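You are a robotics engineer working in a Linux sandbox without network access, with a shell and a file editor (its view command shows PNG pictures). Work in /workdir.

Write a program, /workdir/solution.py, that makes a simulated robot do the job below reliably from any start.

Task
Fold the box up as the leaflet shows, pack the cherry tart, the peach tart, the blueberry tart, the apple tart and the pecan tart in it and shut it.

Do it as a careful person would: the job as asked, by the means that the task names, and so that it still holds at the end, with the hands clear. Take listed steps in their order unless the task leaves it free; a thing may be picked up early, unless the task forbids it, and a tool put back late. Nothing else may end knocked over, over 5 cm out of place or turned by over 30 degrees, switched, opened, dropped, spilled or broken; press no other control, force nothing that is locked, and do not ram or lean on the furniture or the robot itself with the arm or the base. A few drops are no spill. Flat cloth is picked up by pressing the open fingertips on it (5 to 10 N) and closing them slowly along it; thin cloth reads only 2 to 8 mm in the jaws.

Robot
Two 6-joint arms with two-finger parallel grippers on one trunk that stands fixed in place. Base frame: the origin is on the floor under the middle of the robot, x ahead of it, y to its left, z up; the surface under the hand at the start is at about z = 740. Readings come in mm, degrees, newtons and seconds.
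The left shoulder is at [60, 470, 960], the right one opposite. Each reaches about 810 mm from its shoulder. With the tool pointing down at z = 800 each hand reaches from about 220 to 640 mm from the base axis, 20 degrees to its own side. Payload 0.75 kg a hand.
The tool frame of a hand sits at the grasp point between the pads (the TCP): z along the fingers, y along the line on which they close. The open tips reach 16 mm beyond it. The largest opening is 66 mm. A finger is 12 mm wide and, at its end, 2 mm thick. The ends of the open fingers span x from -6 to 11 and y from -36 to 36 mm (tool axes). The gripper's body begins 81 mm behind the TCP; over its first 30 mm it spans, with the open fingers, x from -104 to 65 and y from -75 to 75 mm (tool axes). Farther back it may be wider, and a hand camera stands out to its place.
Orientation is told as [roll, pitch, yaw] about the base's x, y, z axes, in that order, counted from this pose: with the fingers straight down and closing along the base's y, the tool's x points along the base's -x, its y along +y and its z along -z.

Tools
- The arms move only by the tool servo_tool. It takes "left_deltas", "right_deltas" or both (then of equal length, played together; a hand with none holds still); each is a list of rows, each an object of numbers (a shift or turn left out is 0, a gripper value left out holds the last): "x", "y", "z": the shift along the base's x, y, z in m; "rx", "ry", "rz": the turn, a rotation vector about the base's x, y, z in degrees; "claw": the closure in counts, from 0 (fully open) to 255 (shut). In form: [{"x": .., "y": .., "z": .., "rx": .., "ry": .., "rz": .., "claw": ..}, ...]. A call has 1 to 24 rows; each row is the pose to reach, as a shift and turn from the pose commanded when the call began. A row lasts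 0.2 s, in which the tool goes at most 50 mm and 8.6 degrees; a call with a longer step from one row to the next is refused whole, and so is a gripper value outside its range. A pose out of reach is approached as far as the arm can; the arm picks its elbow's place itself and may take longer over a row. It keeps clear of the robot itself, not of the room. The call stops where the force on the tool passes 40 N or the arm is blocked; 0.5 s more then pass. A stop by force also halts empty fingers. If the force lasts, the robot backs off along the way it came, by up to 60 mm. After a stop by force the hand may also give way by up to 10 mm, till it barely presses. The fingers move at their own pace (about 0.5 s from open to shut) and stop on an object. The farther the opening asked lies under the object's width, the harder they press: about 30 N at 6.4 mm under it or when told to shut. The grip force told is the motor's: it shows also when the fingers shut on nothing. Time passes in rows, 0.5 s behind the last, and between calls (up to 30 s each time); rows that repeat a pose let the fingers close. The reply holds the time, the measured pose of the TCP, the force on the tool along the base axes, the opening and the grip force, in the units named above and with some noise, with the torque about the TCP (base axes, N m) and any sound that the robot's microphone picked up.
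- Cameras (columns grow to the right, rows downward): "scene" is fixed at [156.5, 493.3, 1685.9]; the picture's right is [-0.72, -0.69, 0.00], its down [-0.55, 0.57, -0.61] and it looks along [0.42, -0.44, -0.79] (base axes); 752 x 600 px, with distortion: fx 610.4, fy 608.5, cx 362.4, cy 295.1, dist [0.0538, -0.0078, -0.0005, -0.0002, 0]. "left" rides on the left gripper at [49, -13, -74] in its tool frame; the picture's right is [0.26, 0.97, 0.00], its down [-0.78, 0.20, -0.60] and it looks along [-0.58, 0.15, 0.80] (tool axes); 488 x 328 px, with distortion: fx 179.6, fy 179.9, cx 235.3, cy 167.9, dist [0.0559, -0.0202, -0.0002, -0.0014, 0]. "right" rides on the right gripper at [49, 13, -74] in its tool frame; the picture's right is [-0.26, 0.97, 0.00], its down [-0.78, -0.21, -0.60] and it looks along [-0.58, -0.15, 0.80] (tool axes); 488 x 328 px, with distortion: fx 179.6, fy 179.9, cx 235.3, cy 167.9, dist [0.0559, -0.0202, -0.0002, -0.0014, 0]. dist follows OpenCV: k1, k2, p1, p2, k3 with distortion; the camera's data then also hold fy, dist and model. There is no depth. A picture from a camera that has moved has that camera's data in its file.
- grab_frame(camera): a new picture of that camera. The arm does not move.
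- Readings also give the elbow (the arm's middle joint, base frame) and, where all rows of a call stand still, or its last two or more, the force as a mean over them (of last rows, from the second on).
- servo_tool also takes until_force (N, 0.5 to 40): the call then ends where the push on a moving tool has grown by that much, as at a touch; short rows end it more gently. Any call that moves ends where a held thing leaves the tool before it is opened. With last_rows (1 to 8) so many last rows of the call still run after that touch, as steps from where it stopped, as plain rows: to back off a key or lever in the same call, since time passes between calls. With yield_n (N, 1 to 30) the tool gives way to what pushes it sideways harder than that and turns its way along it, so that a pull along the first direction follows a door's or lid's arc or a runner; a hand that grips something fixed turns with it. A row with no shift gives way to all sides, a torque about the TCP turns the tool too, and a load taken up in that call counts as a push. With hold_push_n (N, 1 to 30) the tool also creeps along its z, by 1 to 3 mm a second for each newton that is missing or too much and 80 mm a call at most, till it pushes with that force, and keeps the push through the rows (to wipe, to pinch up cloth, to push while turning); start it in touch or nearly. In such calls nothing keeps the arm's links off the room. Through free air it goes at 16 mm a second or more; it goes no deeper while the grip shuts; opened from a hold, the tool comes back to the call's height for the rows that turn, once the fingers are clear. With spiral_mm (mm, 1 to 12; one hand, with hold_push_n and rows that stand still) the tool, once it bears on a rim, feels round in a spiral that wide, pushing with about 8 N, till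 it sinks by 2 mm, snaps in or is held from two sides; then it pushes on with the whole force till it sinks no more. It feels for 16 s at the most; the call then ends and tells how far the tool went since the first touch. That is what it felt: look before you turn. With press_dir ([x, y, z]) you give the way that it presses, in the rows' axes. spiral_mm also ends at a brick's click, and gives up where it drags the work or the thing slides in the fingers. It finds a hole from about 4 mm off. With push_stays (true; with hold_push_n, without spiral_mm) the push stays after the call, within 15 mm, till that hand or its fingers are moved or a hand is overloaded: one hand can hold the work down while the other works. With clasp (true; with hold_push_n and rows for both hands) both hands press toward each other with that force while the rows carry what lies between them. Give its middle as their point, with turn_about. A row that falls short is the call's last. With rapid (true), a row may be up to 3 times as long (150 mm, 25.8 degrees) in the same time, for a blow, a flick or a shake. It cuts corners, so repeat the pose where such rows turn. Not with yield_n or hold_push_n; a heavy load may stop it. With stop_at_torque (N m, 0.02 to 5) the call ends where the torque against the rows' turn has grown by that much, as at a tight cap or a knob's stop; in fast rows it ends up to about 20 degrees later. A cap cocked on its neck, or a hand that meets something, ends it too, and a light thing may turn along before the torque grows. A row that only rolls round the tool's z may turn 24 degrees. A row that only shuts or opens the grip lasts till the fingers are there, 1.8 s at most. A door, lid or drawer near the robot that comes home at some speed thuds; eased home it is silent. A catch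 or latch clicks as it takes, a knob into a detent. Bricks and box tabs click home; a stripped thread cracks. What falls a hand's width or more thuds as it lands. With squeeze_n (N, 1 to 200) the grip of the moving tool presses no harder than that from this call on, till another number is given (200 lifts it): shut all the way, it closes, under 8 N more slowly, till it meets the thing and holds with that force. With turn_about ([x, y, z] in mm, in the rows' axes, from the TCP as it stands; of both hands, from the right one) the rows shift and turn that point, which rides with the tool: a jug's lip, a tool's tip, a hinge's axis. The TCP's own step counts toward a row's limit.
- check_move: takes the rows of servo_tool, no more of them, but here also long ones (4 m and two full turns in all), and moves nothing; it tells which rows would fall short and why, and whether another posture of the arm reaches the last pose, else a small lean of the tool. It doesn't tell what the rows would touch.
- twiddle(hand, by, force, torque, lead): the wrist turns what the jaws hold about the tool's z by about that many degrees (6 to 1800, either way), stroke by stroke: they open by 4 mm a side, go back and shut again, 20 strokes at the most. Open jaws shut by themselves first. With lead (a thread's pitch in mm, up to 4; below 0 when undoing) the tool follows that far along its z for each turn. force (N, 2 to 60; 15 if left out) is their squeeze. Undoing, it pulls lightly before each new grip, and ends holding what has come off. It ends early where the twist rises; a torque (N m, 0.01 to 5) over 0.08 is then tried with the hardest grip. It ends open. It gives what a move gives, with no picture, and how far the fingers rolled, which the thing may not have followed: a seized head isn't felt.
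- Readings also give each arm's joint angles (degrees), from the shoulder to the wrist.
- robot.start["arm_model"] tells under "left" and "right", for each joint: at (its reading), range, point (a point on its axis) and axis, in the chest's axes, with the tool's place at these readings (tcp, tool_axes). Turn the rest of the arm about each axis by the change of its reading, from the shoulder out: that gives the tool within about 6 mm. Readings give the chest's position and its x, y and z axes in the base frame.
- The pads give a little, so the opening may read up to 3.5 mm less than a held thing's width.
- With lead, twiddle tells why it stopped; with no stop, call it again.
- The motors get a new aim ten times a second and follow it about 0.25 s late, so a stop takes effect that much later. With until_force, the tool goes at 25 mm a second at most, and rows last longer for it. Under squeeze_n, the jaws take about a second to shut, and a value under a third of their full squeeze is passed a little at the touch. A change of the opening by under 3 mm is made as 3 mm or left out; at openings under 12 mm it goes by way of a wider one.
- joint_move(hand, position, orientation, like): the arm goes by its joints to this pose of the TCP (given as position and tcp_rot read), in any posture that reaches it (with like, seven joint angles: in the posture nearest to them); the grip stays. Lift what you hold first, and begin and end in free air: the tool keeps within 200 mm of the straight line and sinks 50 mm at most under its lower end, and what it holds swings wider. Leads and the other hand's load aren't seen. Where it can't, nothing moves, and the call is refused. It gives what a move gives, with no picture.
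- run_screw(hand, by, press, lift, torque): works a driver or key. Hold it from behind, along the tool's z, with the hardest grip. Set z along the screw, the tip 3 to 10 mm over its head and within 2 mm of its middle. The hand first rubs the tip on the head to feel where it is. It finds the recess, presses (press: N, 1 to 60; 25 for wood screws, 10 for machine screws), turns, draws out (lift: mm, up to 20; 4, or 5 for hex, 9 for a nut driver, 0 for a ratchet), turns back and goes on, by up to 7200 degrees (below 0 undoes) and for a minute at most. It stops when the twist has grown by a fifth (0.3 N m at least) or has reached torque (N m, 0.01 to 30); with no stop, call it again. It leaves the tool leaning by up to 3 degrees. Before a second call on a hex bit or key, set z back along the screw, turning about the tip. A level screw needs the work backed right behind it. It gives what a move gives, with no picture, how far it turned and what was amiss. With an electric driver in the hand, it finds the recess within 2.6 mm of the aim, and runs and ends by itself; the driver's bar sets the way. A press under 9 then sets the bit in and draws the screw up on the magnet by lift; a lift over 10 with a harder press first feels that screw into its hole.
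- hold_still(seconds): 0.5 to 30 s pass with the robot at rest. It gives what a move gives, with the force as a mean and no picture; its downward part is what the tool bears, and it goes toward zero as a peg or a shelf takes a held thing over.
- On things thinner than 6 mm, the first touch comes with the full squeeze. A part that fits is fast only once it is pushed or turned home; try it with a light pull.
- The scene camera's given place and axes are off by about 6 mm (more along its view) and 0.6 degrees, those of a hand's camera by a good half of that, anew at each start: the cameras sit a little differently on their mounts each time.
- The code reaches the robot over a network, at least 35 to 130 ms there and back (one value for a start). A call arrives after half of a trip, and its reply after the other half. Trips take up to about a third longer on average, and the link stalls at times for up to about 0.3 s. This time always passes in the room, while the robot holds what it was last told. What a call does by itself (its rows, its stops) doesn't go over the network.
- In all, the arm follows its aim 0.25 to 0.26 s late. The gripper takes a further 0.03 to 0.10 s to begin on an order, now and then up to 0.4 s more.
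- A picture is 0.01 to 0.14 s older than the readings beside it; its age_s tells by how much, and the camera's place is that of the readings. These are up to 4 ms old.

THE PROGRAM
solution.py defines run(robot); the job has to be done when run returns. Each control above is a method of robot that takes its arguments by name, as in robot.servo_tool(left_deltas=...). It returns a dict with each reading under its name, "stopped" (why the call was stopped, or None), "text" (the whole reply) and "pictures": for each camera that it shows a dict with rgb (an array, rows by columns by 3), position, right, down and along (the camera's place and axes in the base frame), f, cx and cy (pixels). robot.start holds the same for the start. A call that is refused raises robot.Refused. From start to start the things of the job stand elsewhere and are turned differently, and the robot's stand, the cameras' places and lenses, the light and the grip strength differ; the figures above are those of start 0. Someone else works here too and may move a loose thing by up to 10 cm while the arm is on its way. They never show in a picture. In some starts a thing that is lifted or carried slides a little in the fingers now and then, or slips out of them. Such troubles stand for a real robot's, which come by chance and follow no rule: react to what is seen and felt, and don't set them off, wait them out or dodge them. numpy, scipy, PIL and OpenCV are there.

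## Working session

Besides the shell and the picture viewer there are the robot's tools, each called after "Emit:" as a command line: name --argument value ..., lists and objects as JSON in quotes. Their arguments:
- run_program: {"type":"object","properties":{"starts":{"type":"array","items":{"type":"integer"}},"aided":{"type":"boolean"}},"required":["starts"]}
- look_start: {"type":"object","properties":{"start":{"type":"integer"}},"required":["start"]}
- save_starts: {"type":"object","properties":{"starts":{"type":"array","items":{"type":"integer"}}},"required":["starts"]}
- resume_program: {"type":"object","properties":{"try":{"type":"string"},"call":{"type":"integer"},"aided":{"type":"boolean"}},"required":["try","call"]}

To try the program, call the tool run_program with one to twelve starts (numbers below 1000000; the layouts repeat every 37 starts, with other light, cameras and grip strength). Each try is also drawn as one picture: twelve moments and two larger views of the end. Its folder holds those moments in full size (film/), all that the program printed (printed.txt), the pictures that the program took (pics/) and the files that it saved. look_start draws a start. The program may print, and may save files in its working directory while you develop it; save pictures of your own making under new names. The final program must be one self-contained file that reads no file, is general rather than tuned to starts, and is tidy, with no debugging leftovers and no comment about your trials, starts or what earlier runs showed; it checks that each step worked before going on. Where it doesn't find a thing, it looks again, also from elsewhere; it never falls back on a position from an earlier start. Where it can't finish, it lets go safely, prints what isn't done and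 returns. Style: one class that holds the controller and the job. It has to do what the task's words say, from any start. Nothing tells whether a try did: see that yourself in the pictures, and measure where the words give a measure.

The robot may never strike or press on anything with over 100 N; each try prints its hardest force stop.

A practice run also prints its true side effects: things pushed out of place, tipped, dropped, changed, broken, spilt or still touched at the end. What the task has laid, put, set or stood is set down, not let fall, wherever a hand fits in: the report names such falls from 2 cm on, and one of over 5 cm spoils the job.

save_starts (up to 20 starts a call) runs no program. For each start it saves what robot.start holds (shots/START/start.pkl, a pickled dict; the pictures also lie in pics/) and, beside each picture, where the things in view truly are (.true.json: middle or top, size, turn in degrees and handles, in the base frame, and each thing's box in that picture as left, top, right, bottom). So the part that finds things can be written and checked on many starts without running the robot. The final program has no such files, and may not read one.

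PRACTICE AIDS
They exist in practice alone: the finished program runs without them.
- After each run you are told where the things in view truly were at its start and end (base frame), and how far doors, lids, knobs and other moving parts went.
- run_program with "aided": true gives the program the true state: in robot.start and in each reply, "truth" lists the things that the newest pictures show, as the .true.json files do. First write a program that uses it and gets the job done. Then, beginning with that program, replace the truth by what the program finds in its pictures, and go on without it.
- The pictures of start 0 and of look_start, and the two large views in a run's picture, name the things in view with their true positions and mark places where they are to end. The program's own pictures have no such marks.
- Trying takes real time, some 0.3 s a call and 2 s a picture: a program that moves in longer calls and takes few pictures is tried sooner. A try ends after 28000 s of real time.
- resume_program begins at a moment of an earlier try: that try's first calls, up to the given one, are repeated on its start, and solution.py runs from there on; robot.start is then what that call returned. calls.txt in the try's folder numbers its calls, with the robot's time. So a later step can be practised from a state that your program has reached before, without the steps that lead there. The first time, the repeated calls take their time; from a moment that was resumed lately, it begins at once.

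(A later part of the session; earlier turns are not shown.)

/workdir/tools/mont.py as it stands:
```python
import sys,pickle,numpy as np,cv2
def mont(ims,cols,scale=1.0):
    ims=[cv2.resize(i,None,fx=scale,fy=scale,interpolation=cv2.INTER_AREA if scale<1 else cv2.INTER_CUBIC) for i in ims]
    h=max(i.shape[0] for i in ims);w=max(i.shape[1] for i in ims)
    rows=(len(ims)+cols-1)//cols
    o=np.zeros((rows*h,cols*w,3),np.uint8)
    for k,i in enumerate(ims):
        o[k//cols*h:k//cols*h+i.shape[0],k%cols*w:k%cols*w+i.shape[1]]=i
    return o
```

Emit:
run_program --starts '[4,8,23,3]' --aided true

```text
start 4: the program ran to its end; ended at 1155 s after 684 calls; force stops 0; side effects: none; picture: runs/061_start4/film.png
truly, at the start (base frame, mm): box middle [361.0, -12.0, 741.0], turned -10.0 degrees; cherry tart middle [308.0, -324.0, 760.0], turned -79.0 degrees; box inside top [361.0, -10.0, 743.0], turned -10.0 degrees; peach tart middle [397.0, -311.0, 760.0], turned -39.0 degrees; blueberry tart middle [484.0, -289.0, 760.0], turned 1.0 degrees; apple tart middle [308.0, 472.0, 760.0], turned 84.0 degrees; pecan tart middle [359.0, 551.0, 760.0], turned 124.0 degrees; box front wall middle [341.0, -131.0, 741.0], turned to -0.0 degrees (shut 90.0, open 0.0); box wall top middle [336.0, -158.0, 741.0], turned to -0.0 degrees (shut 90.0, open 0.0); box right front ear middle [455.0, -152.0, 741.0], turned to -0.0 degrees (shut 90.0, open 0.0); box inner wall middle [332.0, -184.0, 741.0], turned to 0.0 degrees (shut 90.0, open 0.0); box right side middle [475.0, -31.0, 741.0], turned to 0.0 degrees (shut 90.0, open 0.0); cooling board middle [396.0, -308.0, 745.0], turned -79.0 degrees; box left front ear middle [227.0, -113.0,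 741.0], turned to -0.0 degrees (shut 90.0, open 0.0); box left back ear middle [267.0, 126.0, 741.0], turned to 0.0 degrees (shut 90.0, open 0.0); box back wall middle [381.0, 107.0, 741.0], turned to -0.0 degrees (shut 90.0, open 0.0)
truly, at the end (base frame, mm): box middle [398.0, -24.0, 741.0], turned -1.0 degrees; cherry tart middle [397.0, -23.0, 753.0], turned -50.0 degrees; box inside top [398.0, -22.0, 743.0], turned -1.0 degrees; peach tart middle [359.0, -74.0, 753.0], turned 26.0 degrees; blueberry tart middle [436.0, -71.0, 753.0], turned 68.0 degrees; apple tart middle [359.0, 30.0, 753.0], turned 54.0 degrees; pecan tart middle [437.0, 27.0, 753.0], turned 19.0 degrees; cooling board middle [396.0, -308.0, 745.0], turned -79.0 degrees; box wall top middle [397.0, -117.0, 790.0], turned to 87.4 degrees (shut 90.0, open 0.0); box front wall middle [397.0, -121.0, 766.0], turned to 89.4 degrees (shut 90.0, open 0.0); cooling board middle [334.0, 511.0, 745.0], turned -36.0 degrees; box inner wall middle [397.0, -113.0, 766.0], turned to 91.8 degrees (shut 90.0, open 0.0); box lid flap middle [397.0, -109.0, 766.0], turned to 86.1 degrees (shut 90.0, open 0.0); box right front ear middle [459.0, -118.0, 766.0], turned to 89.6 degrees (shut 90.0, open 0.0); box back wall middle [399.0, 74.0, 766.0], turned to 87.5 degrees (shut 90.0, open 0.0); box right back ear middle [463.0, 69.0, 766.0], turned to 89.4 degrees (shut 90.0, open 0.0)
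truly, parts that move: box front wall turns from 90 (shut) to 0 (open) degrees: -0 at the start, -0 to 90.5 on the way, 89.4 at the end; box wall top turns from 90 (shut) to 0 (open) degrees: -0 at the start, -0 to 97.2 on the way, 87.4 at the end; box right front ear turns from 90 (shut) to 0 (open) degrees: -0 at the start, -63.5 to 149.8 on the way, 89.6 at the end; box inner wall turns from 90 (shut) to 0 (open) degrees: 0 at the start, 0 to 109.9 on the way, 91.8 at the end; box right side turns from 90 (shut) to 0 (open) degrees: 0 at the start, 0 to 156.4 on the way, 89.9 at the end; box left front ear turns from 90 (shut) to 0 (open) degrees: -0 at the start, -43.5 to 148.2 on the way, 89.6 at the end; box left back ear turns from 90 (shut) to 0 (open) degrees: 0 at the start, -42.8 to 149.5 on the way, 87.1 at the end; box back wall turns from 90 (shut) to 0 (open) degrees: -0 at the start, -0.1 to 90.5 on the way, 87.5 at the end

start 8: the program ran to its end; ended at 1076 s after 618 calls; force stops 0; side effects: none; picture: runs/061_start8/film.png
truly, at the start (base frame, mm): box middle [432.0, 175.0, 741.0], turned 172.0 degrees; cherry tart middle [541.0, -274.0, 760.0], turned 101.0 degrees; box inside top [432.0, 173.0, 743.0], turned 172.0 degrees; peach tart middle [451.0, -287.0, 760.0], turned 141.0 degrees; blueberry tart middle [364.0, -308.0, 760.0], turned -179.0 degrees; apple tart middle [578.0, 480.0, 760.0], turned -140.0 degrees; pecan tart middle [487.0, 459.0, 760.0], turned -100.0 degrees; box lid middle [400.0, -59.0, 741.0], turned to 0.0 degrees (shut 90.0, open 0.0); box right lid wing middle [295.0, -48.0, 741.0], turned to 0.0 degrees (shut 90.0, open 0.0); box lid flap middle [385.0, -169.0, 741.0], turned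 to 0.0 degrees (shut 90.0, open 0.0); box back wall middle [416.0, 55.0, 741.0], turned to -0.0 degrees (shut 90.0, open 0.0); box right back ear middle [301.0, 71.0, 741.0], turned to 0.0 degrees (shut 90.0, open 0.0); box left lid wing middle [504.0, -77.0, 741.0], turned to 0.0 degrees (shut 90.0, open 0.0); box right side middle [317.0, 190.0, 741.0], turned to 0.0 degrees (shut 90.0, open 0.0); box left back ear middle [530.0, 40.0, 741.0], turned to 0.0 degrees (shut 90.0, open 0.0); box right front ear middle [334.0, 312.0, 741.0], turned to -0.0 degrees (shut 90.0, open 0.0)
truly, at the end (base frame, mm): box middle [356.0, 11.0, 741.0], turned 180.0 degrees; cherry tart middle [541.0, -275.0, 760.0], turned 101.0 degrees; box inside top [356.0, 10.0, 743.0], turned 180.0 degrees; blueberry tart middle [364.0, -309.0, 760.0], turned -179.0 degrees; apple tart middle [578.0, 480.0, 760.0], turned -140.0 degrees; pecan tart middle [487.0, 459.0, 760.0], turned -100.0 degrees; box lid flap middle [356.0, -300.0, 871.0], turned to 1.3 degrees (shut 90.0, open 0.0); box lid middle [356.0, -205.0, 813.0], turned to 0.8 degrees (shut 90.0, open 0.0); box left lid wing middle [462.0, -208.0, 815.0], turned to 0.1 degrees (shut 90.0, open 0.0); box right lid wing middle [270.0, -198.0, 831.0], turned to 94.6 degrees (shut 90.0, open 0.0); cooling board middle [452.0, -291.0, 745.0], turned 101.0 degrees; box wall top middle [356.0, 105.0, 790.0], turned to 86.9 degrees (shut 90.0, open 0.0); box front wall middle [356.0, 108.0, 766.0], turned to 89.4 degrees (shut 90.0, open 0.0); box inner wall middle [356.0, 101.0, 766.0], turned to 92.3 degrees (shut 90.0, open 0.0); cooling board middle [532.0, 469.0, 745.0], turned 100.0 degrees; box back wall middle [356.0, -106.0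, 754.0], turned to 30.5 degrees (shut 90.0, open 0.0)
truly, parts that move: box lid turns from 90 (shut) to 0 (open) degrees: 0 at the start, -0.1 to 5.1 on the way, 0.8 at the end; box right lid wing turns from 90 (shut) to 0 (open) degrees: 0 at the start, 0 to 159.3 on the way, 94.6 at the end; box lid flap turns from 90 (shut) to 0 (open) degrees: 0 at the start, -2.5 to 1.5 on the way, 1.3 at the end; box back wall turns from 90 (shut) to 0 (open) degrees: -0 at the start, -0.5 to 83.6 on the way, 30.5 at the end; box right back ear turns from 90 (shut) to 0 (open) degrees: 0 at the start, -33.7 to 147 on the way, 85.2 at the end; box left lid wing turns from 90 (shut) to 0 (open) degrees: 0 at the start, 0 to 0.1 on the way, 0.1 at the end; box right side turns from 90 (shut) to 0 (open) degrees: 0 at the start, 0 to 148 on the way, 89.6 at the end; box left back ear turns from 90 (shut) to 0 (open) degrees: 0 at the start, -60.1 to 151.2 on the way, 87.6 at the end

start 23: the program ran to its end; ended at 1211 s after 730 calls; force stops 1, the hardest at 40 N; side effects: none; picture: runs/061_start23/film.png
truly, at the start (base frame, mm): box middle [323.0, 91.0, 741.0], turned -161.0 degrees; cherry tart middle [565.0, -297.0, 760.0], turned 156.0 degrees; box inside top [323.0, 90.0, 743.0], turned -161.0 degrees; peach tart middle [524.0, -378.0, 760.0], turned -164.0 degrees; blueberry tart middle [492.0, -462.0, 760.0], turned -124.0 degrees; apple tart middle [572.0, 489.0, 760.0], turned -160.0 degrees; pecan tart middle [479.0, 501.0, 760.0], turned -120.0 degrees; box front wall middle [284.0, 206.0, 741.0], turned to -0.0 degrees (shut 90.0, open 0.0); box wall top middle [275.0, 232.0, 741.0], turned to -0.0 degrees (shut 90.0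, open 0.0); box right lid wing middle [300.0, -170.0, 741.0], turned to 0.0 degrees (shut 90.0, open 0.0); box left side middle [432.0, 128.0, 741.0], turned to 0.0 degrees (shut 90.0, open 0.0); box left front ear middle [393.0, 244.0, 741.0], turned to -0.0 degrees (shut 90.0, open 0.0); box inner wall middle [267.0, 257.0, 741.0], turned to 0.0 degrees (shut 90.0, open 0.0); box lid middle [399.0, -132.0, 741.0], turned to 0.0 degrees (shut 90.0, open 0.0); box right side middle [213.0, 54.0, 741.0], turned to 0.0 degrees (shut 90.0, open 0.0); box right back ear middle [252.0, -60.0, 741.0], turned to 0.0 degrees (shut 90.0, open 0.0)
truly, at the end (base frame, mm): box wall top middle [399.0, 154.0, 790.0], turned to 85.9 degrees (shut 90.0, open 0.0); box front wall middle [399.0, 157.0, 766.0], turned to 89.4 degrees (shut 90.0, open 0.0); box inner wall middle [399.0, 150.0, 766.0], turned to 93.2 degrees (shut 90.0, open 0.0); box lid flap middle [399.0, 146.0, 768.0], turned to 86.6 degrees (shut 90.0, open 0.0); cooling board middle [527.0, -379.0, 745.0], turned 156.0 degrees; cooling board middle [525.0, 495.0, 745.0], turned 80.0 degrees; box lid middle [399.0, 53.0, 789.0], turned to 93.1 degrees (shut 90.0, open 0.0); box right lid wing middle [314.0, 56.0, 770.0], turned to 94.3 degrees (shut 90.0, open 0.0); box right side middle [308.0, 60.0, 766.0], turned to 89.8 degrees (shut 90.0, open 0.0); box left side middle [491.0, 61.0, 766.0], turned to 89.9 degrees (shut 90.0, open 0.0); box back wall middle [399.0, -37.0, 766.0], turned to 87.4 degrees (shut 90.0, open 0.0); leaflet middle [702.0, 203.0, 873.0], turned -85.0 degrees
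truly, parts that move: box front wall turns from 90 (shut) to 0 (open) degrees: -0 at the start, -0 to 90.5 on the way, 89.4 at the end; box wall top turns from 90 (shut) to 0 (open) degrees: -0 at the start, -0 to 97.5 on the way, 85.9 at the end; box right lid wing turns from 90 (shut) to 0 (open) degrees: 0 at the start, -0.3 to 159.7 on the way, 94.3 at the end; box left side turns from 90 (shut) to 0 (open) degrees: 0 at the start, 0 to 153.3 on the way, 89.9 at the end; box left front ear turns from 90 (shut) to 0 (open) degrees: -0 at the start, -54 to 149.9 on the way, 89.6 at the end; box inner wall turns from 90 (shut) to 0 (open) degrees: 0 at the start, 0 to 109.9 on the way, 93.2 at the end; box lid turns from 90 (shut) to 0 (open) degrees: 0 at the start, -4 to 93.1 on the way, 93.1 at the end; box right side turns from 90 (shut) to 0 (open) degrees: 0 at the start, 0 to 150.7 on the way, 89.8 at the end

start 3: the program ran to its end; ended at 824 s after 539 calls; force stops 0; side effects: none; picture: runs/061_start3/film.png
truly, at the start (base frame, mm): box middle [401.0, 148.0, 741.0], turned 143.0 degrees; cherry tart middle [445.0, -520.0, 760.0], turned 2.0 degrees; box inside top [400.0, 147.0, 743.0], turned 143.0 degrees; peach tart middle [447.0, -430.0, 760.0], turned 42.0 degrees; blueberry tart middle [440.0, -340.0, 760.0], turned 82.0 degrees; apple tart middle [683.0, 447.0, 760.0], turned -128.0 degrees; pecan tart middle [598.0, 407.0, 760.0], turned -88.0 degrees; box back wall middle [328.0, 51.0, 741.0], turned to -0.0 degrees (shut 90.0, open 0.0); box right side middle [308.0, 217.0, 741.0], turned to 0.0 degrees (shut 90.0, open 0.0); box right back ear middle [236.0, 121.0, 741.0], turned to 0.0 degrees (shut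 90.0, open 0.0); box left lid wing middle [342.0, -107.0, 741.0], turned to 0.0 degrees (shut 90.0, open 0.0); box left side middle [493.0, 79.0, 741.0], turned to 0.0 degrees (shut 90.0, open 0.0); box left back ear middle [421.0, -17.0, 741.0], turned to 0.0 degrees (shut 90.0, open 0.0); box lid flap middle [193.0, -130.0, 741.0], turned to 0.0 degrees (shut 90.0, open 0.0); box front wall middle [473.0, 245.0, 741.0], turned to -0.0 degrees (shut 90.0, open 0.0); box lid middle [259.0, -41.0, 741.0], turned to -0.0 degrees (shut 90.0, open 0.0)
truly, at the end (base frame, mm): box middle [364.0, 80.0, 741.0], turned -176.0 degrees; cherry tart middle [445.0, -520.0, 760.0], turned 2.0 degrees; box inside top [364.0, 78.0, 743.0], turned -176.0 degrees; peach tart middle [447.0, -430.0, 760.0], turned 42.0 degrees; blueberry tart middle [440.0, -340.0, 760.0], turned 82.0 degrees; apple tart middle [683.0, 447.0, 760.0], turned -128.0 degrees; pecan tart middle [598.0, 407.0, 760.0], turned -88.0 degrees; box inner wall middle [356.0, 194.0, 795.0], turned to 65.2 degrees (shut 90.0, open 0.0); box lid flap middle [387.0, -266.0, 759.0], turned to 0.0 degrees (shut 90.0, open 0.0); box wall top middle [355.0, 212.0, 778.0], turned to 34.8 degrees (shut 90.0, open 0.0); box front wall middle [356.0, 194.0, 758.0], turned to 42.7 degrees (shut 90.0, open 0.0); cooling board middle [444.0, -430.0, 745.0], turned 2.0 degrees; box right front ear middle [294.0, 170.0, 766.0], turned to 86.2 degrees (shut 90.0, open 0.0); box lid middle [380.0, -156.0, 752.0], turned to -2.0 degrees (shut 90.0, open 0.0); box left lid wing middle [486.0, -152.0, 752.0], turned to 0.1 degrees (shut 90.0, open 0.0); box right lid wing middle [274.0, -166.0, 752.0], turned to 0.1 degrees (shut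 90.0, open 0.0)
truly, parts that move: box back wall turns from 90 (shut) to 0 (open) degrees: -0 at the start, -0.2 to 27.7 on the way, 5.7 at the end; box right side turns from 90 (shut) to 0 (open) degrees: 0 at the start, 0 to 148.2 on the way, 88.3 at the end; box right back ear turns from 90 (shut) to 0 (open) degrees: 0 at the start, -34.6 to 146.1 on the way, 84.2 at the end; box left lid wing turns from 90 (shut) to 0 (open) degrees: 0 at the start, 0 to 0.1 on the way, 0.1 at the end; box left side turns from 90 (shut) to 0 (open) degrees: 0 at the start, 0 to 153.7 on the way, 90.3 at the end; box left back ear turns from 90 (shut) to 0 (open) degrees: 0 at the start, -55.1 to 147.6 on the way, 85 at the end; box lid flap turns from 90 (shut) to 0 (open) degrees: 0 at the start, 0 to 0 on the way, 0 at the end; box front wall turns from 90 (shut) to 0 (open) degrees: -0 at the start, -0 to 90.7 on the way, 42.7 at the end
```

```bash
cd /workdir; for s in 4 8; do echo "#### $s"; cut -c1-170 runs/061_start$s/out.txt; done
```

```text
#### 4
== 0 find the blank call 0 t 0 box [0. 0. 0.] lane 0
box [364.2 -15.4 350.2] bias [-0.1 -0.2 -0.2  1.7 -0.8  2.7] [ 0.3  0.2 -0.3 -1.7 -0.2 -3.3] tarts {'che': [310, -327], 'blu': [485, -292], 'pea': [399, -312], 'app': [31
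== 1 raise a side call 49 t 66 box [364. -15. 350.] lane 15
[51 r slide_blank] 0.99  was(-0 1 -0) true(-4 4 0)
[57 l slide_blank] 0.98  was(1 -2 0) true(-3 2 0)
[69 r inspect] 0.99  was(-0 5 2) true(-4 3 0)
[73 l hold] 0.98  was(1 -0 -0) true(-3 3 0)
[79 r lift_ear] 0.99  was(-2 1 0) true(-4 4 0)
[94 r lift_ear] 0.99  was(-0 -1 -0) true(-4 4 0) FE+=13/14
[110 r flatten_ear] 0.99  was(-1 -1 -0) true(-4 3 0) S+=18/17 FE+=9/10
[119 r overfold_side] 0.98  was(0 0 -0) true(-4 4 0)
[128 r overfold_side] 0.97  was(3 -0 1) true(-4 3 0) S+=92/92 FE+=-30/-30 BE+=-31/-32
== 2 raise a side call 129 t 208 box [376.  10. 353.] lane 15
[135 r slide_blank] 0.99  was(0 1 0) true(-4 4 0)
[142 l slide_blank] 0.99  was(1 -1 0) true(-3 3 0)
[154 r inspect] 0.99  was(2 3 1) true(-4 3 0)
[158 l hold] 0.98  was(0 -1 0) true(-4 3 0)
[164 r lift_ear] 0.98  was(-1 1 -0) true(-5 3 0)
[178 r lift_ear] 0.95  was(-0 -0 0) true(-4 4 0) FE-=12/12
[194 r flatten_ear] 0.98  was(-1 0 0) true(-6 4 -0) S-=17/18 FE-=12/10
[203 r overfold_side] 0.97  was(-1 1 -0) true(-5 3 0)
[212 r overfold_side] 0.95  was(-5 -2 -3) true(-5 4 0) S-=89/89 FE-=-14/-14 BE-=-21/-22
== 3 turn an ear in call 213 t 344 box [419.  13. 358.] lane 15
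[219 r slide_blank] 0.97  was(1 -0 -0) true(-4 4 0)
[226 l slide_blank] 0.96  was(-0 -1 -0) true(-4 3 0)
[238 r inspect] 0.97  was(-4 1 1) true(-4 4 0)
[243 l hold] 0.97  was(1 -1 -0) true(-3 3 -0)
[249 r fold_ear] 0.96  was(-2 2 0) true(-4 4 0)
[256 r fold_ear] 0.83  was(0 0 0) true(-4 4 0) FE+=89/87
== 4 turn an ear in call 257 t 407 box [396.  13. 358.] lane 15
[259 r fold_ear] 0.88  was(-1 -0 -0) true(-5 4 0)
[266 r fold_ear] 0.69/0.69  was(1 -1 0) true(-4 2 0) FE-=87/86
== 5 turn an ear in call 267 t 426 box [396.  14. 358.] lane 15
[274 r hold] 0.93  was(0 2 0) true(-3 5 -0)
[280 l fold_ear] 0.90  was(0 0 0) true(-3 5 0)
[287 l fold_ear] 0.91  was(-0 -0 0) true(-3 5 0) BE+=88/89
== 6 turn an ear in call 288 t 464 box [396.  12. 358.] lane 15
[290 l fold_ear] 0.90  was(-1 -2 -0) true(-4 3 0)
[297 l fold_ear] 0.92  was(1 1 0) true(-3 4 0) BE-=85/87
== 7 lock the front wall call 298 t 482 box [396.  12. 358.] lane 15
[305 l slip_beneath] 0.90  was(-1 -1 -0) true(-4 3 0)
[325 r inspect] 0.87  was(-5 -3 -1) true(-4 2 0) front=48/48 inner=1/1
   !334 roll_front:1190 heard: click, click
[340 r inspect] 0.93  was(-1 -0 -0) true(-5 2 0) front=89/90 top=91/80 inner=98/99
[350 r inspect] 0.93  was(0 -0 -0) true(-4 2 0) front=89/89 top=99/93 inner=88/86
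== 8 fold a wing of the lid call 351 t 568 box [402.  16. 359.] lane 15
[357 r slide_tray] 0.83  was(1 -0 0) true(-4 3 0)
[367 r inspect] 0.92  was(-0 -3 -0) true(-5 2 0)
[371 r slip_beneath] 0.89  was(-0 1 -0) true(-5 3 0)
[399 l turn_wing] 0.93  was(1 4 1) true(-4 4 0) back=35/34 lid=-4/-3 W-=72/74
   !404 squeeze_wing:1275 stopped in row 18 (left hand): the held thing left the tool; the comma
[413 l inspect] 0.85  was(-3 7 8) true(-4 2 -0) back=47/50 lid=7/4 W-=96/97
== 9 fold a wing of the lid call 414 t 698 box [401.   6. 344.] lane 15
[420 r slide_tray] 0.84  was(-0 8 0) true(-4 1 0)
[430 r inspect] 0.92  was(-12 2 8) true(-4 3 0)
[433 r slide_tray] 0.85  was(0 0 0) true(-4 2 0)
[443 r inspect] 0.92  was(-11 4 7) true(-4 3 0)
[446 r slide_tray] 0.86  was(0 0 0) true(-4 3 0)
[456 r inspect] 0.92  was(-9 4 6) true(-4 3 -0)
[459 r hold] 0.90  was(-0 1 0) true(-5 3 0)
Trying to fold a wing of the lid: the left hand cannot reach its place [  12.   51.   32.   38.  111. -175.]command:638.
[473 l inspect] 0.90  was(4 10 0) true(-4 4 0) back=32/33 lid=-1/-1 W+=-0/0
[476 r slide_tray] 0.87  was(-0 -2 0) true(-4 2 0)
[486 r inspect] 0.95  was(1 -2 -0) true(-4 3 -0)
[489 r hold] 0.91  was(-0 1 0) true(-4 4 0)
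[498 l take] 0.84  was(1 1 -0) true(-4 4 -0) back=31/32 lid=-0
[508 l turn_wing] 0.93  was(1 1 -0) true(-4 5 -0) back=33/35 lid=-1/-3 W+=73/73
   !512 squeeze_wing:1275 stopped in row 17 (left hand): the held thing left the tool; the comma
[522 l inspect] 0.72/0.79  was(5 -0 -2) true(-3 3 0) back=46/54 lid=15/4 flap=0/9 W+=91
== 10 fold the lid's flap call 523 t 883 box [358.  -0. 362.] lane 15
[527 l take] 0.88  was(0 1 -0) true(-3 5 -0) back=29/32 lid=2/-1
[537 l fold_flap] 0.93  was(-0 -1 0) true(-4 3 -0) back=30/32 lid=1/-1 flap=56/56
== 11 pack the cherry tart call 538 t 916 box [358.  -0. 362.] lane -20
[544 r slide_tray] 0.88  was(1 2 0) true(-4 3 0)
[555 r inspect] 0.93  was(1 -3 0) true(-4 3 0)
[566 r put] 0.83  was(-0 0 -0) true(-4 3 0)
   in box [-0.8  0.7] [-4.9  3.8 13. ]
== 12 pack the peach tart call 572 t 965 box [404. -18. 360.] lane -20
[583 r put] 0.82  was(-0 0 0) true(-4 4 0)
   in box [-39.4 -49.4] [-42.9 -47.9  13. ]
== 13 pack the blueberry tart call 589 t 989 box [404. -18. 360.] lane -20
[600 r put] 0.85  was(0 -1 -0) true(-4 3 0)
   in box [ 38.1 -47.3] [ 34.3 -44.2  13. ]
== 14 pack the apple tart call 606 t 1013 box [404. -18. 360.] lane -20
[621 l put] 0.90  was(1 0 0) true(-3 3 0)
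   in box [-40.1  52.1] [-42.1  55.4  13. ]
== 15 pack the pecan tart call 627 t 1047 box [403. -18. 360.] lane -20
[640 l put] 0.88  was(-0 1 -0) true(-3 4 0)
   in box [37.5 49.8] [34.9 53.5 13. ]
== 16 shut the box call 646 t 1078 box [403. -18. 360.] lane -20
[657 r tuck_flap] 0.86  was(-1 -1 0) true(-5 3 0) lid=62/61
[675 r inspect] 0.94  was(2 9 0) true(-4 2 0) back=88/88 lid=93/94
== 17 withdraw call 676 t 1142 box [402. -26. 359.] lane -20
time 1155.2 calls 684
#### 8
== 0 find the blank call 0 t 0 box [0. 0. 0.] lane 0
box [432.8 177.5 172.2] bias [-0.2  0.   0.2  0.  -0.4 -0.9] [-0.8 -0.1 -0.2  2.6 -0.1  0.6] tarts {'blu': [365, -306], 'che': [543, -270], 'pec': [485, 460], 'pea': [454
== 1 raise a side call 49 t 66 box [433. 177. 172.] lane 140
[51 l slide_blank] 0.99  was(-0 -1 -0) true(0 2 -0)
[57 r slide_blank] 0.95  was(0 1 0) true(0 3 -0)
[69 l inspect] 0.95  was(14 4 5) true(0 2 0)
[72 l slide_blank] 0.97  was(0 0 0) true(1 2 0)
[79 r slide_blank] 0.94  was(-0 1 -0) true(1 3 0)
[91 l inspect] 0.94  was(3 -5 1) true(1 2 -0)
[95 r hold] 0.94  was(-1 1 0) true(0 3 -0)
[101 l lift_ear] 0.99  was(-1 -2 0) true(1 3 0)
[117 l lift_ear] 0.99  was(-1 -1 0) true(1 2 -0) FE-=11/12
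[133 l flatten_ear] 0.98  was(-0 -0 0) true(1 3 -0) S-=18/18 FE-=9/10
[142 l overfold_side] 0.98  was(-2 -3 0) true(1 3 -0)
[151 l overfold_side] 0.98  was(-4 -2 -1) true(1 2 -0) S-=92/92 FE-=-29/-29 BE-=-30/-31
== 2 raise a side call 152 t 231 box [373. 128. 183.] lane 140
[157 l slide_blank] 0.99  was(-3 -2 0) true(1 2 0)
[164 r slide_blank] 0.94  was(0 -0 0) true(1 2 -0)
[176 l inspect] 0.98  was(-3 -2 0) true(1 2 -0)
[180 r hold] 0.98  was(-0 1 -0) true(0 3 0)
[186 l lift_ear] 0.99  was(0 -2 -0) true(1 2 0)
[203 l lift_ear] 0.97  was(-1 -1 -0) true(1 2 0) FE+=12/12
[219 l flatten_ear] 0.96  was(1 -1 0) true(2 2 0) S+=17/19 FE+=11/10
[228 l overfold_side] 0.97  was(-4 -2 -0) true(1 3 -0)
[237 l overfold_side] 0.94  was(3 -1 2) true(1 3 0) S+=87/88 FE+=-6/-6 BE+=-16/-16
== 3 turn an ear in call 238 t 369 box [408. 131. 182.] lane 140
[243 l slide_blank] 0.98  was(-1 -3 -0) true(1 2 0)
[250 r slide_blank] 0.92  was(-0 0 0) true(1 3 -0)
[262 l inspect] 0.97  was(3 -3 -1) true(1 2 0)
[267 r hold] 0.96  was(-1 0 0) true(-0 2 0)
[273 l fold_ear] 0.98  was(1 -0 -0) true(1 3 -0)
[280 l fold_ear] 0.95  was(-1 -1 0) true(0 2 0) FE-=90/88
== 4 turn an ear in call 281 t 431 box [394. 137. 182.] lane 140
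[283 l fold_ear] 0.95  was(1 -0 0) true(1 2 0)
[290 l fold_ear] 0.95  was(-0 -0 -0) true(1 1 -0) FE+=85/86
== 5 turn an ear in call 291 t 450 box [395. 136. 182.] lane 140
[298 l hold] 0.93  was(-2 -1 0) true(1 3 -0)
[304 r fold_ear] 0.90  was(-0 1 0) true(0 4 0)
[311 r fold_ear] 0.60/0.60 FAIL was(0 0 0) true(0 4 0) BE-=87/88
[315 r inspect] 0.78/0.78  was(1 -1 -0) true(1 3 -0) BE-=88/88
== 6 turn an ear in call 316 t 491 box [394. 135. 182.] lane 140
[318 r fold_ear] 0.83  was(0 1 -0) true(1 3 -0)
[325 r fold_ear] 0.67/0.67  was(-0 0 0) true(1 4 -0) BE+=83/86
== 7 lock the front wall call 326 t 513 box [393. 136. 182.] lane 140
[333 r slip_beneath] 0.87  was(0 -2 0) true(0 2 0)
[353 l inspect] 0.89  was(4 -7 1) true(1 1 0) front=46/46 inner=0/1
   !362 roll_front:1190 heard: click, click
[368 l inspect] 0.93  was(-0 -0 0) true(2 1 -0) front=89/90 top=88/79 inner=100/100
[378 l inspect] 0.93  was(-0 0 0) true(1 1 -0) front=89/89 top=96/89 inner=91/90
== 8 fold a wing of the lid call 379 t 599 box [397. 127. 180.] lane 140
[385 l slide_tray] 0.85  was(-1 -3 0) true(1 1 0)
[395 l inspect] 0.93  was(1 -3 0) true(1 1 -0)
[399 l slip_beneath] 0.92  was(0 0 0) true(2 1 0)
[427 r turn_wing] 0.86  was(1 4 -0) true(1 2 -0) back=36/34 lid=-1/1 W+=73/74
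   !432 squeeze_wing:1275 stopped in row 18 (right hand): the held thing left the tool; the comm
[441 r inspect] 0.86  was(0 2 -1) true(1 3 -0) back=34/35 lid=3/2 W+=93
== 9 fold a wing of the lid call 442 t 726 box [402. 144. 190.] lane 140
[448 l slide_tray] 0.90  was(-1 -2 -0) true(1 1 -0)
[459 l inspect] 0.94  was(-0 -1 0) true(1 2 -0)
[462 l hold] 0.83  was(1 0 -0) true(2 2 -0)
[471 r take] 0.22/0.10 FAIL was(0 0 0) true(2 1 0) back=31/33 lid=2
[477 r inspect] 0.28/0.28 FAIL was(0 0 0) true(3 1 -0) back=31/33 lid=2/1
[480 r inspect] 0.28/0.26 FAIL was(0 0 0) true(3 1 -0) back=31/33 lid=2/1
[483 r inspect] 0.22/0.20 FAIL was(0 0 0) true(3 1 -0) back=31 lid=2
[486 r inspect] 0.35/0.37 FAIL was(0 0 0) true(3 1 -0) back=31/33 lid=2/1
Trying to fold a wing of the lid: the box cannot be made out.
[495 r inspect] 0.85  was(-5 10 -0) true(1 3 -0) back=30/32 lid=3/1 W-=-0/0
[498 l hold] 0.87  was(1 -1 -0) true(2 2 -0)
[507 r take] 0.22/0.10 FAIL was(0 0 0) true(3 1 0) back=30/32 lid=4
[513 r inspect] 0.30/0.30 FAIL was(0 0 0) true(3 1 0) back=30/32 lid=4/1
[516 r inspect] 0.26/0.26 FAIL was(0 0 0) true(3 1 0) back=30/32 lid=4/1
[519 r inspect] 0.17/0.21 FAIL was(0 0 0) true(3 1 -0) back=30 lid=4
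[522 r inspect] 0.38/0.39 FAIL was(0 0 0) true(3 1 -0) back=30 lid=4
Trying to fold a wing of the lid: the box cannot be made out.
[531 r inspect] 0.86  was(-6 9 -0) true(1 3 -0) back=29/31 lid=3/1 W-=0/0
[534 l slide_tray] 0.84  was(1 -2 -0) true(1 1 -0)
[544 l inspect] 0.94  was(1 -4 0) true(1 1 0)
[547 l hold] 0.82  was(0 1 -0) true(1 2 0)
[556 r take] 0.18/0.20 FAIL was(0 0 0) true(2 2 -0) back=28/31 lid=4/1
[562 r inspect] 0.29/0.29 FAIL was(0 0 0) true(2 1 -0) back=28/31 lid=4/1
[565 r inspect] 0.26/0.26 FAIL was(0 0 0) true(2 1 -0) back=28/31 lid=4/1
[568 r inspect] 0.21/0.21 FAIL was(0 0 0) true(2 1 -0) back=28/31 lid=4/1
[571 r inspect] 0.37/0.37 FAIL was(0 0 0) true(2 1 -0) back=28/31 lid=4/1
Trying to fold a wing of the lid: the box cannot be made out.
[580 r inspect] 0.86  was(-5 10 0) true(1 3 -0) back=28 lid=4/1 W-=0/0
[583 l hold] 0.89  was(1 -1 -0) true(2 2 -0)
[592 r take] 0.24/0.15 FAIL was(0 0 0) true(3 1 -0) back=28/31 lid=3
[598 r inspect] 0.31/0.31 FAIL was(0 0 0) true(3 1 -0) back=28/31 lid=3/1
[601 r inspect] 0.29/0.29 FAIL was(0 0 0) true(3 1 -0) back=28/31 lid=3/1
[604 r inspect] 0.23/0.55 FAIL was(0 0 0) true(3 1 0) back=28 lid=3
[607 r inspect] 0.38/0.38 FAIL was(0 0 0) true(3 1 0) back=28 lid=3
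Trying to fold a wing of the lid: the box cannot be made out.
Not done: fold a wing of the lid, fold the lid's flap, pack the cherry tart, pack the peach tart, pack the blueberry tart, pack the apple tart, pack the pecan tart, shut 
== 10 withdraw call 608 t 1056 box [362.   5. 180.] lane 110
time 1076.1 calls 618
```

```bash
cd /workdir && for s in 23 3; do echo "#### $s"; cut -c1-170 runs/061_start$s/out.txt | awk '/FAIL|Trying|EXPECT|!|==|Not done|time|in box|=/' ; done; cat tools/pv.py
```

```text
#### 23
== 0 find the blank call 0 t 0 box [0. 0. 0.] lane 0
== 1 raise a side call 48 t 62 box [325.  94. 199.] lane 115
[117 l lift_ear] 0.97  was(1 -1 0) true(3 2 -0) FE-=13/14
[133 l flatten_ear] 0.98  was(0 -0 0) true(4 2 0) S-=19/18 FE-=8/10
   !148 overfold_side:1109 stopped in row 12 (right hand): the force on the tool passed its limit
Trying to raise a side: the left hand was stopped.
[158 l inspect] 0.22/0.92  was(-43 -15 -7) true(3 2 -0) S-=61/61 FE-=12/11 BE-=-3/0
[220 l overfold_side] 0.94  was(-4 0 -1) true(2 4 -0) S-=90/91 FE-=-24/-22 BE-=-27/-27
== 2 raise a side call 221 t 310 box [372. 115. 186.] lane 115
[271 l lift_ear] 0.83  was(1 -0 -0) true(5 2 0) FE+=12/12
[287 l flatten_ear] 0.92  was(1 -1 0) true(6 2 0) S+=17/18 FE+=12/10
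[305 l overfold_side] 0.84  was(2 -2 2) true(3 4 0) S+=90/90 FE+=-17/-16 BE+=-23/-23
== 3 turn an ear in call 306 t 446 box [410. 109. 183.] lane 115
[349 l fold_ear] 0.86  was(-1 -0 0) true(2 3 -0) FE-=88/87
== 4 turn an ear in call 350 t 509 box [392. 112. 181.] lane 115
[359 l fold_ear] 0.89  was(-0 -1 -0) true(4 2 -0) FE+=87/86
== 5 turn an ear in call 360 t 528 box [393. 111. 182.] lane 115
[380 r fold_ear] 0.81  was(-0 -0 -0) true(3 4 0) BE-=85/88
== 6 turn an ear in call 381 t 563 box [393. 112. 181.] lane 115
[390 r fold_ear] 0.81  was(-0 -1 0) true(4 4 0) BE+=85/88
== 7 lock the front wall call 391 t 581 box [393. 112. 181.] lane 115
[418 l inspect] 0.81  was(1 -8 1) true(3 2 0) front=44/46 inner=2/1
   !427 roll_front:1190 heard: click, click
[433 l inspect] 0.85  was(-1 0 -0) true(3 2 0) front=88/90 top=92/79 inner=98/100
[443 l inspect] 0.85  was(-0 -0 0) true(3 2 0) front=88/89 top=100/89 inner=89/91
== 8 fold a wing of the lid call 444 t 666 box [393. 105. 180.] lane 115
[492 r turn_wing] 0.85  was(1 3 -0) true(3 3 -0) back=34/34 lid=0/-0 W+=72
   !497 squeeze_wing:1275 stopped in row 18 (right hand): the held thing left the tool; the comm
   !498 squeeze_wing:1275 stopped in row 2 (right hand): the held thing left the tool; the comma
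[506 r inspect] 0.84  was(4 2 -1) true(3 2 0) back=33/35 lid=3/2 W+=93
== 9 fold a wing of the lid call 507 t 794 box [404. 119. 188.] lane 115
[533 r take] 0.74/0.74  was(-1 2 -0) true(3 3 -0) back=31/33 lid=4
[543 r turn_wing] 0.84  was(-1 0 0) true(3 4 -0) back=32/34 lid=1/-1 W-=72
   !547 squeeze_wing:1275 stopped in row 18 (right hand): the held thing left the tool; the comm
[556 r inspect] 0.61/0.78  was(-4 -1 2) true(2 2 -0) back=43/52 lid=18/6 flap=0/9 W-=78
[567 r inspect] 0.83  was(0 1 0) true(3 3 0) back=30/33 lid=4 W-=84
== 10 fold the lid's flap call 568 t 940 box [359.   1. 177.] lane 115
[571 r take] 0.83  was(-1 -2 0) true(2 1 0) back=30 lid=4
[581 r fold_flap] 0.85  was(0 2 -0) true(3 3 -0) back=30 lid=3 flap=55/55
== 11 pack the cherry tart call 582 t 965 box [358.   1. 177.] lane 65
   in box [ 2.  -3.6] [ 5.1 -0.2 13. ]
== 12 pack the peach tart call 620 t 1021 box [404.  62. 180.] lane 65
   in box [-37.2  47.6] [-34.3  51.8  13. ]
== 13 pack the blueberry tart call 639 t 1052 box [404.  63. 180.] lane 65
   in box [40.7 46.3] [44.1 49.4 13. ]
== 14 pack the apple tart call 658 t 1082 box [403.  63. 180.] lane 65
   in box [-36.4 -46.3] [-34.5 -44.   13. ]
== 15 pack the pecan tart call 676 t 1112 box [403.  61. 180.] lane 65
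   in box [ 40.9 -48.4] [ 42.5 -45.9  13. ]
== 16 shut the box call 693 t 1138 box [403.  62. 180.] lane 65
[704 l tuck_flap] 0.87  was(1 0 -0) true(5 3 -0) lid=62/60
[720 l inspect] 0.93  was(-2 -0 -1) true(3 2 -0) back=88/87 lid=92/93
== 17 withdraw call 721 t 1197 box [402.  62. 180.] lane 65
time 1211.0 calls 730
#### 3
== 0 find the blank call 0 t 0 box [0. 0. 0.] lane 0
== 1 raise a side call 49 t 63 box [398. 146. 143.] lane 95
[138 l lift_ear] 0.98  was(-1 -1 0) true(-5 -2 0) FE-=13/14
[154 l flatten_ear] 0.98  was(-0 -0 -0) true(-4 -2 1) S-=18/18 FE-=9/9
[172 l overfold_side] 0.98  was(-5 -0 -2) true(-4 -2 0) S-=90/91 FE-=-24/-24 BE-=-26/-28
== 2 raise a side call 173 t 250 box [375.  88. 183.] lane 95
[223 l lift_ear] 0.98  was(1 -1 -0) true(-3 -1 0) FE+=11/11
[239 l flatten_ear] 0.86  was(0 -1 0) true(-3 -2 0) S+=4/18 FE+=11/10
   EXPECT fold_side:1129
Trying to raise a side: a side does not stand.
[248 l inspect] 0.94  was(-4 -6 -0) true(-4 -2 1) S+=16/18 FE+=9/10 BE+=0/1
[288 l overfold_side] 0.89  was(5 -2 2) true(-4 -2 1) S+=87/88 FE+=-8/-7 BE+=-18/-17
== 3 turn an ear in call 289 t 419 box [413.  93. 182.] lane 95
[331 l fold_ear] 0.94  was(-1 -0 0) true(-5 -2 1) FE-=89/87
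== 4 turn an ear in call 332 t 480 box [392.  95. 181.] lane 95
[341 l fold_ear] 0.95  was(0 -1 -0) true(-5 -3 1) FE+=87/87
== 5 turn an ear in call 342 t 499 box [392.  94. 181.] lane 95
[362 r fold_ear] 0.72/0.73  was(-0 0 -0) true(-5 -0 0) BE-=84/86
== 6 turn an ear in call 363 t 533 box [391.  96. 181.] lane 95
[372 r fold_ear] 0.77/0.77  was(-0 -2 0) true(-4 0 0) BE+=84/85
== 7 lock the front wall call 373 t 553 box [392.  97. 181.] lane 95
[400 l inspect] 0.87  was(4 -8 1) true(-3 -4 1) front=46/46 inner=-0/1
   !406 roll_front:1187 stopped in row 10 (left hand): the held thing left the tool; the comma
[418 l inspect] 0.97  was(-4 -1 0) true(-4 -4 0) front=89/90 top=90/70 inner=98/108
[428 l inspect] 0.19/0.78  was(-0 -2 -0) true(-5 -5 0) front=53/52 top=-1/50 inner=88/64
   EXPECT fold_front:1219
Trying to lock the front wall: the front wall does not lock.
[436 l inspect] 0.85  was(-4 -8 0) true(-5 -5 0) front=53/52 top=-7/50 inner=103/64
[440 r hold] 0.83  was(-3 6 -0) true(-8 2 0) inner=103/64
[459 l inspect] 0.16/0.90  was(-1 4 -1) true(-3 -8 1) front=44/44 top=-10/36 inner=107/64
   EXPECT fold_front:1219
Trying to lock the front wall: the front wall does not lock.
[468 l inspect] 0.82  was(-3 -4 -0) true(-4 -5 0) front=48/45 top=-19/36 inner=115/64
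[471 r hold] 0.68/0.68  was(-0 4 0) true(-4 -1 1) inner=115/64
   !479 roll_front:1184 stopped in row 13 (left hand): the held thing left the tool; the comma
   !489 inspect:904 stopped in row 2 (left hand): the held thing left the tool; the comman
[494 l inspect] 0.19/0.91  was(-8 -9 -1) true(-4 -7 1) front=45/44 top=-22/36 inner=116/61
   EXPECT fold_front:1219
Trying to lock the front wall: the front wall does not lock.
[502 l inspect] 0.85  was(-4 -6 -0) true(-5 -5 0) front=48/44 top=-31/36 inner=121/61
[506 r hold] 0.76/0.68  was(-3 5 -0) true(-8 0 0) inner=121/61
   !514 roll_front:1184 stopped in row 13 (left hand): the held thing left the tool; the comma
[527 l inspect] 0.32/0.67  was(-1 -1 -2) true(-3 -11 0) front=35/42 top=7/35 inner=112/65
   EXPECT fold_front:1219
Trying to lock the front wall: the front wall does not lock.
Not done: lock the front wall, fold a wing of the lid, fold the lid's flap, pack the cherry tart, pack the peach tart, pack the blueberry tart, pack the apple tart, pack 
== 8 withdraw call 528 t 802 box [364.  76. 183.] lane 40
time 823.8 calls 539
"pv.py n1 n2 ... [r=run] [s=scale] [c=cols] [m=1: draw the belief after that look]"
import sys;a=sys.argv[1:];exec(open('tools/vl.py').read());kw=dict(x.split('=') for x in a if '=' in x);a=[x for x in a if '=' not in x]
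if os.path.exists('v/a.png'): os.remove('v/a.png')
ims=[];L=load(kw.get('r',''))
for n in map(int,a):
    e=L[n-1];sh=shot_of(e);B=next((x for x in L[n:] if x['kind']!='pic'),e)['belief']
    if 'm' in kw: im=draw(sh,B,n)
    else:
        im=sh.rgb[:,:,::-1].astype(np.uint8)
        if sh.camera=='scene':
            o=np.clip(project(sh,B,in_base(B['box'],vec(0,60,30)))-(244,164),0,(752-488,600-328)).astype(int);im=im[o[1]:o[1]+328,o[0]:o[0]+488].copy()
        else: im=cv2.rotate(im,cv2.ROTATE_180)
        cv2.putText(im,str(n),(5,20),0,.6,(0,0,255),2)
    ims.append(im)
show(ims,int(kw.get('c',3)),float(kw.get('s',1)))
```

```bash
cd /workdir && python3 tools/pv.py 470 471 476 477 r=061_start8 m=1
```

```text
Traceback (most recent call last):
  File "/workdir/tools/pv.py", line 6, in <module>
    e=L[n-1];sh=shot_of(e);B=next((x for x in L[n:] if x['kind']!='pic'),e)['belief']
                ~~~~~~~^^^
  File "<string>", line 13, in shot_of
ValueError: not enough values to unpack (expected 1, got 0)
```

```bash
cd /workdir && cat tools/vl.py; python3 tools/pv.py 471 472 477 478 480 486 r=061_start8 m=1
```

```text
"offline vision bench"
import sys,glob,pickle,time,os;sys.path.insert(0,'tools')
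from mont import mont
for f in sorted(glob.glob('src/a_*.py')): exec(open(f).read())
_z=open('src/z_dev.py').read();exec(_z[_z.index('NAMES='):_z.index('class Logged')]);exec(_z[_z.index('def true_frame'):_z.index('def plain')])
np.set_printoptions(precision=2,suppress=True,linewidth=200)
def load(r):
    d=sorted(glob.glob('runs/'+r+'*'))[-1];L=pickle.load(open(d+'/log.pkl','rb'));off=len([l for l in open(d+'/calls.txt') if l.strip()[:1].isdigit()])-len(L)
    for e,f in zip([e for e in L if e['pics']][::-1],sorted(glob.glob(d+'/pics/*.png'),key=lambda f:-int(os.path.basename(f).split('_')[0]))): e['file']=f
    return L
def qof(r,h): return inverse(h,vec(*r[h+'_position']),Rotation.from_euler('xyz',r[h+'_tcp_rot'],degrees=True).as_matrix()@DOWN,np.delete(vec(*r[h+'_joint angles']),2))
def shot_of(e):
    (k,c),=e['pics'].items();c=c if 'rgb' in c else {**c,'rgb':cv2.imread(e['file'])[:,:,::-1]};s=picture(k,c,None if k=='scene' else qof(e['r'],k));s.e=e;return s
def nominal(n):
    s=pickle.load(open(f'shots/{n}/start.pkl','rb')) if isinstance(n,int) else n;B={p:0. for p in PANELS}
    for k,c in s['pictures'].items():
        M=Rotation.from_matrix(np.array([c['right'],c['down'],c['along']]).T).as_matrix()
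        if k=='scene': B['axes',k]=M;B['mount',k]=vec(*c['position'],0,0,0)
        else: B['axes',k]=forward(k,qof(s,k))[1].T@M;B['mount',k]=vec(48.7,-12.8*SIDE[k],-74,0,0,0);B['bias',k]=np.zeros(6)
    return B
def draw(shot,B,tag='',sc=1,reach=2.5):
    im=shot.rgb[:,:,::-1].astype(np.uint8);im=(im*np.where(shot.clear,1,.6)[...,None]+np.where(shot.clear[...,None],0,(50,0,0))).astype(np.uint8)
    m=match(shot,B,reach);r=misses(m,B,placed(B));uv=project(shot,B,in_base(B['box'],edge_ends(placed(B),m.chosen)[0]));o=np.zeros(2)
    if shot.camera=='scene':
        c=project(shot,B,in_base(B['box'],vec(0,80,30)));o=np.clip(c-(244,164),0,(752-488,600-328)).astype(int);im=im[o[1]:o[1]+328,o[0]:o[0]+488]
    im=cv2.resize(im,None,fx=sc,fy=sc,interpolation=cv2.INTER_CUBIC)
    for p,f,x in zip(uv,m.found,r): cv2.circle(im,tuple((((p-o+.5)*sc-.5)*16).astype(int)),int(12*max(1,sc/1.5)),(0,200,0) if f and abs(x)<1 else (0,200,255) if f else (0,0,255),-1,cv2.LINE_AA,4)
    if shot.camera!='scene': im=cv2.rotate(im,cv2.ROTATE_180)
    cv2.putText(im,str(tag),(5,20),0,.6,(0,0,255),2);return im
def show(ims,c=3,s=1): cv2.imwrite('v/a.png',mont(ims,c,s))
def truths(L,A=None):
    "true frame and angles at every picture, carried forward"
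    A={p:0. for p in PANELS} if A is None else dict(A);out={};f=None
    for i,e in enumerate(L):
        if e['pics']:
            A.update(true_angles(e['truth']));f=true_frame(e['truth']) or f
            if f: out[i+1]={**A,'box':vec(*f)}
    return out
```

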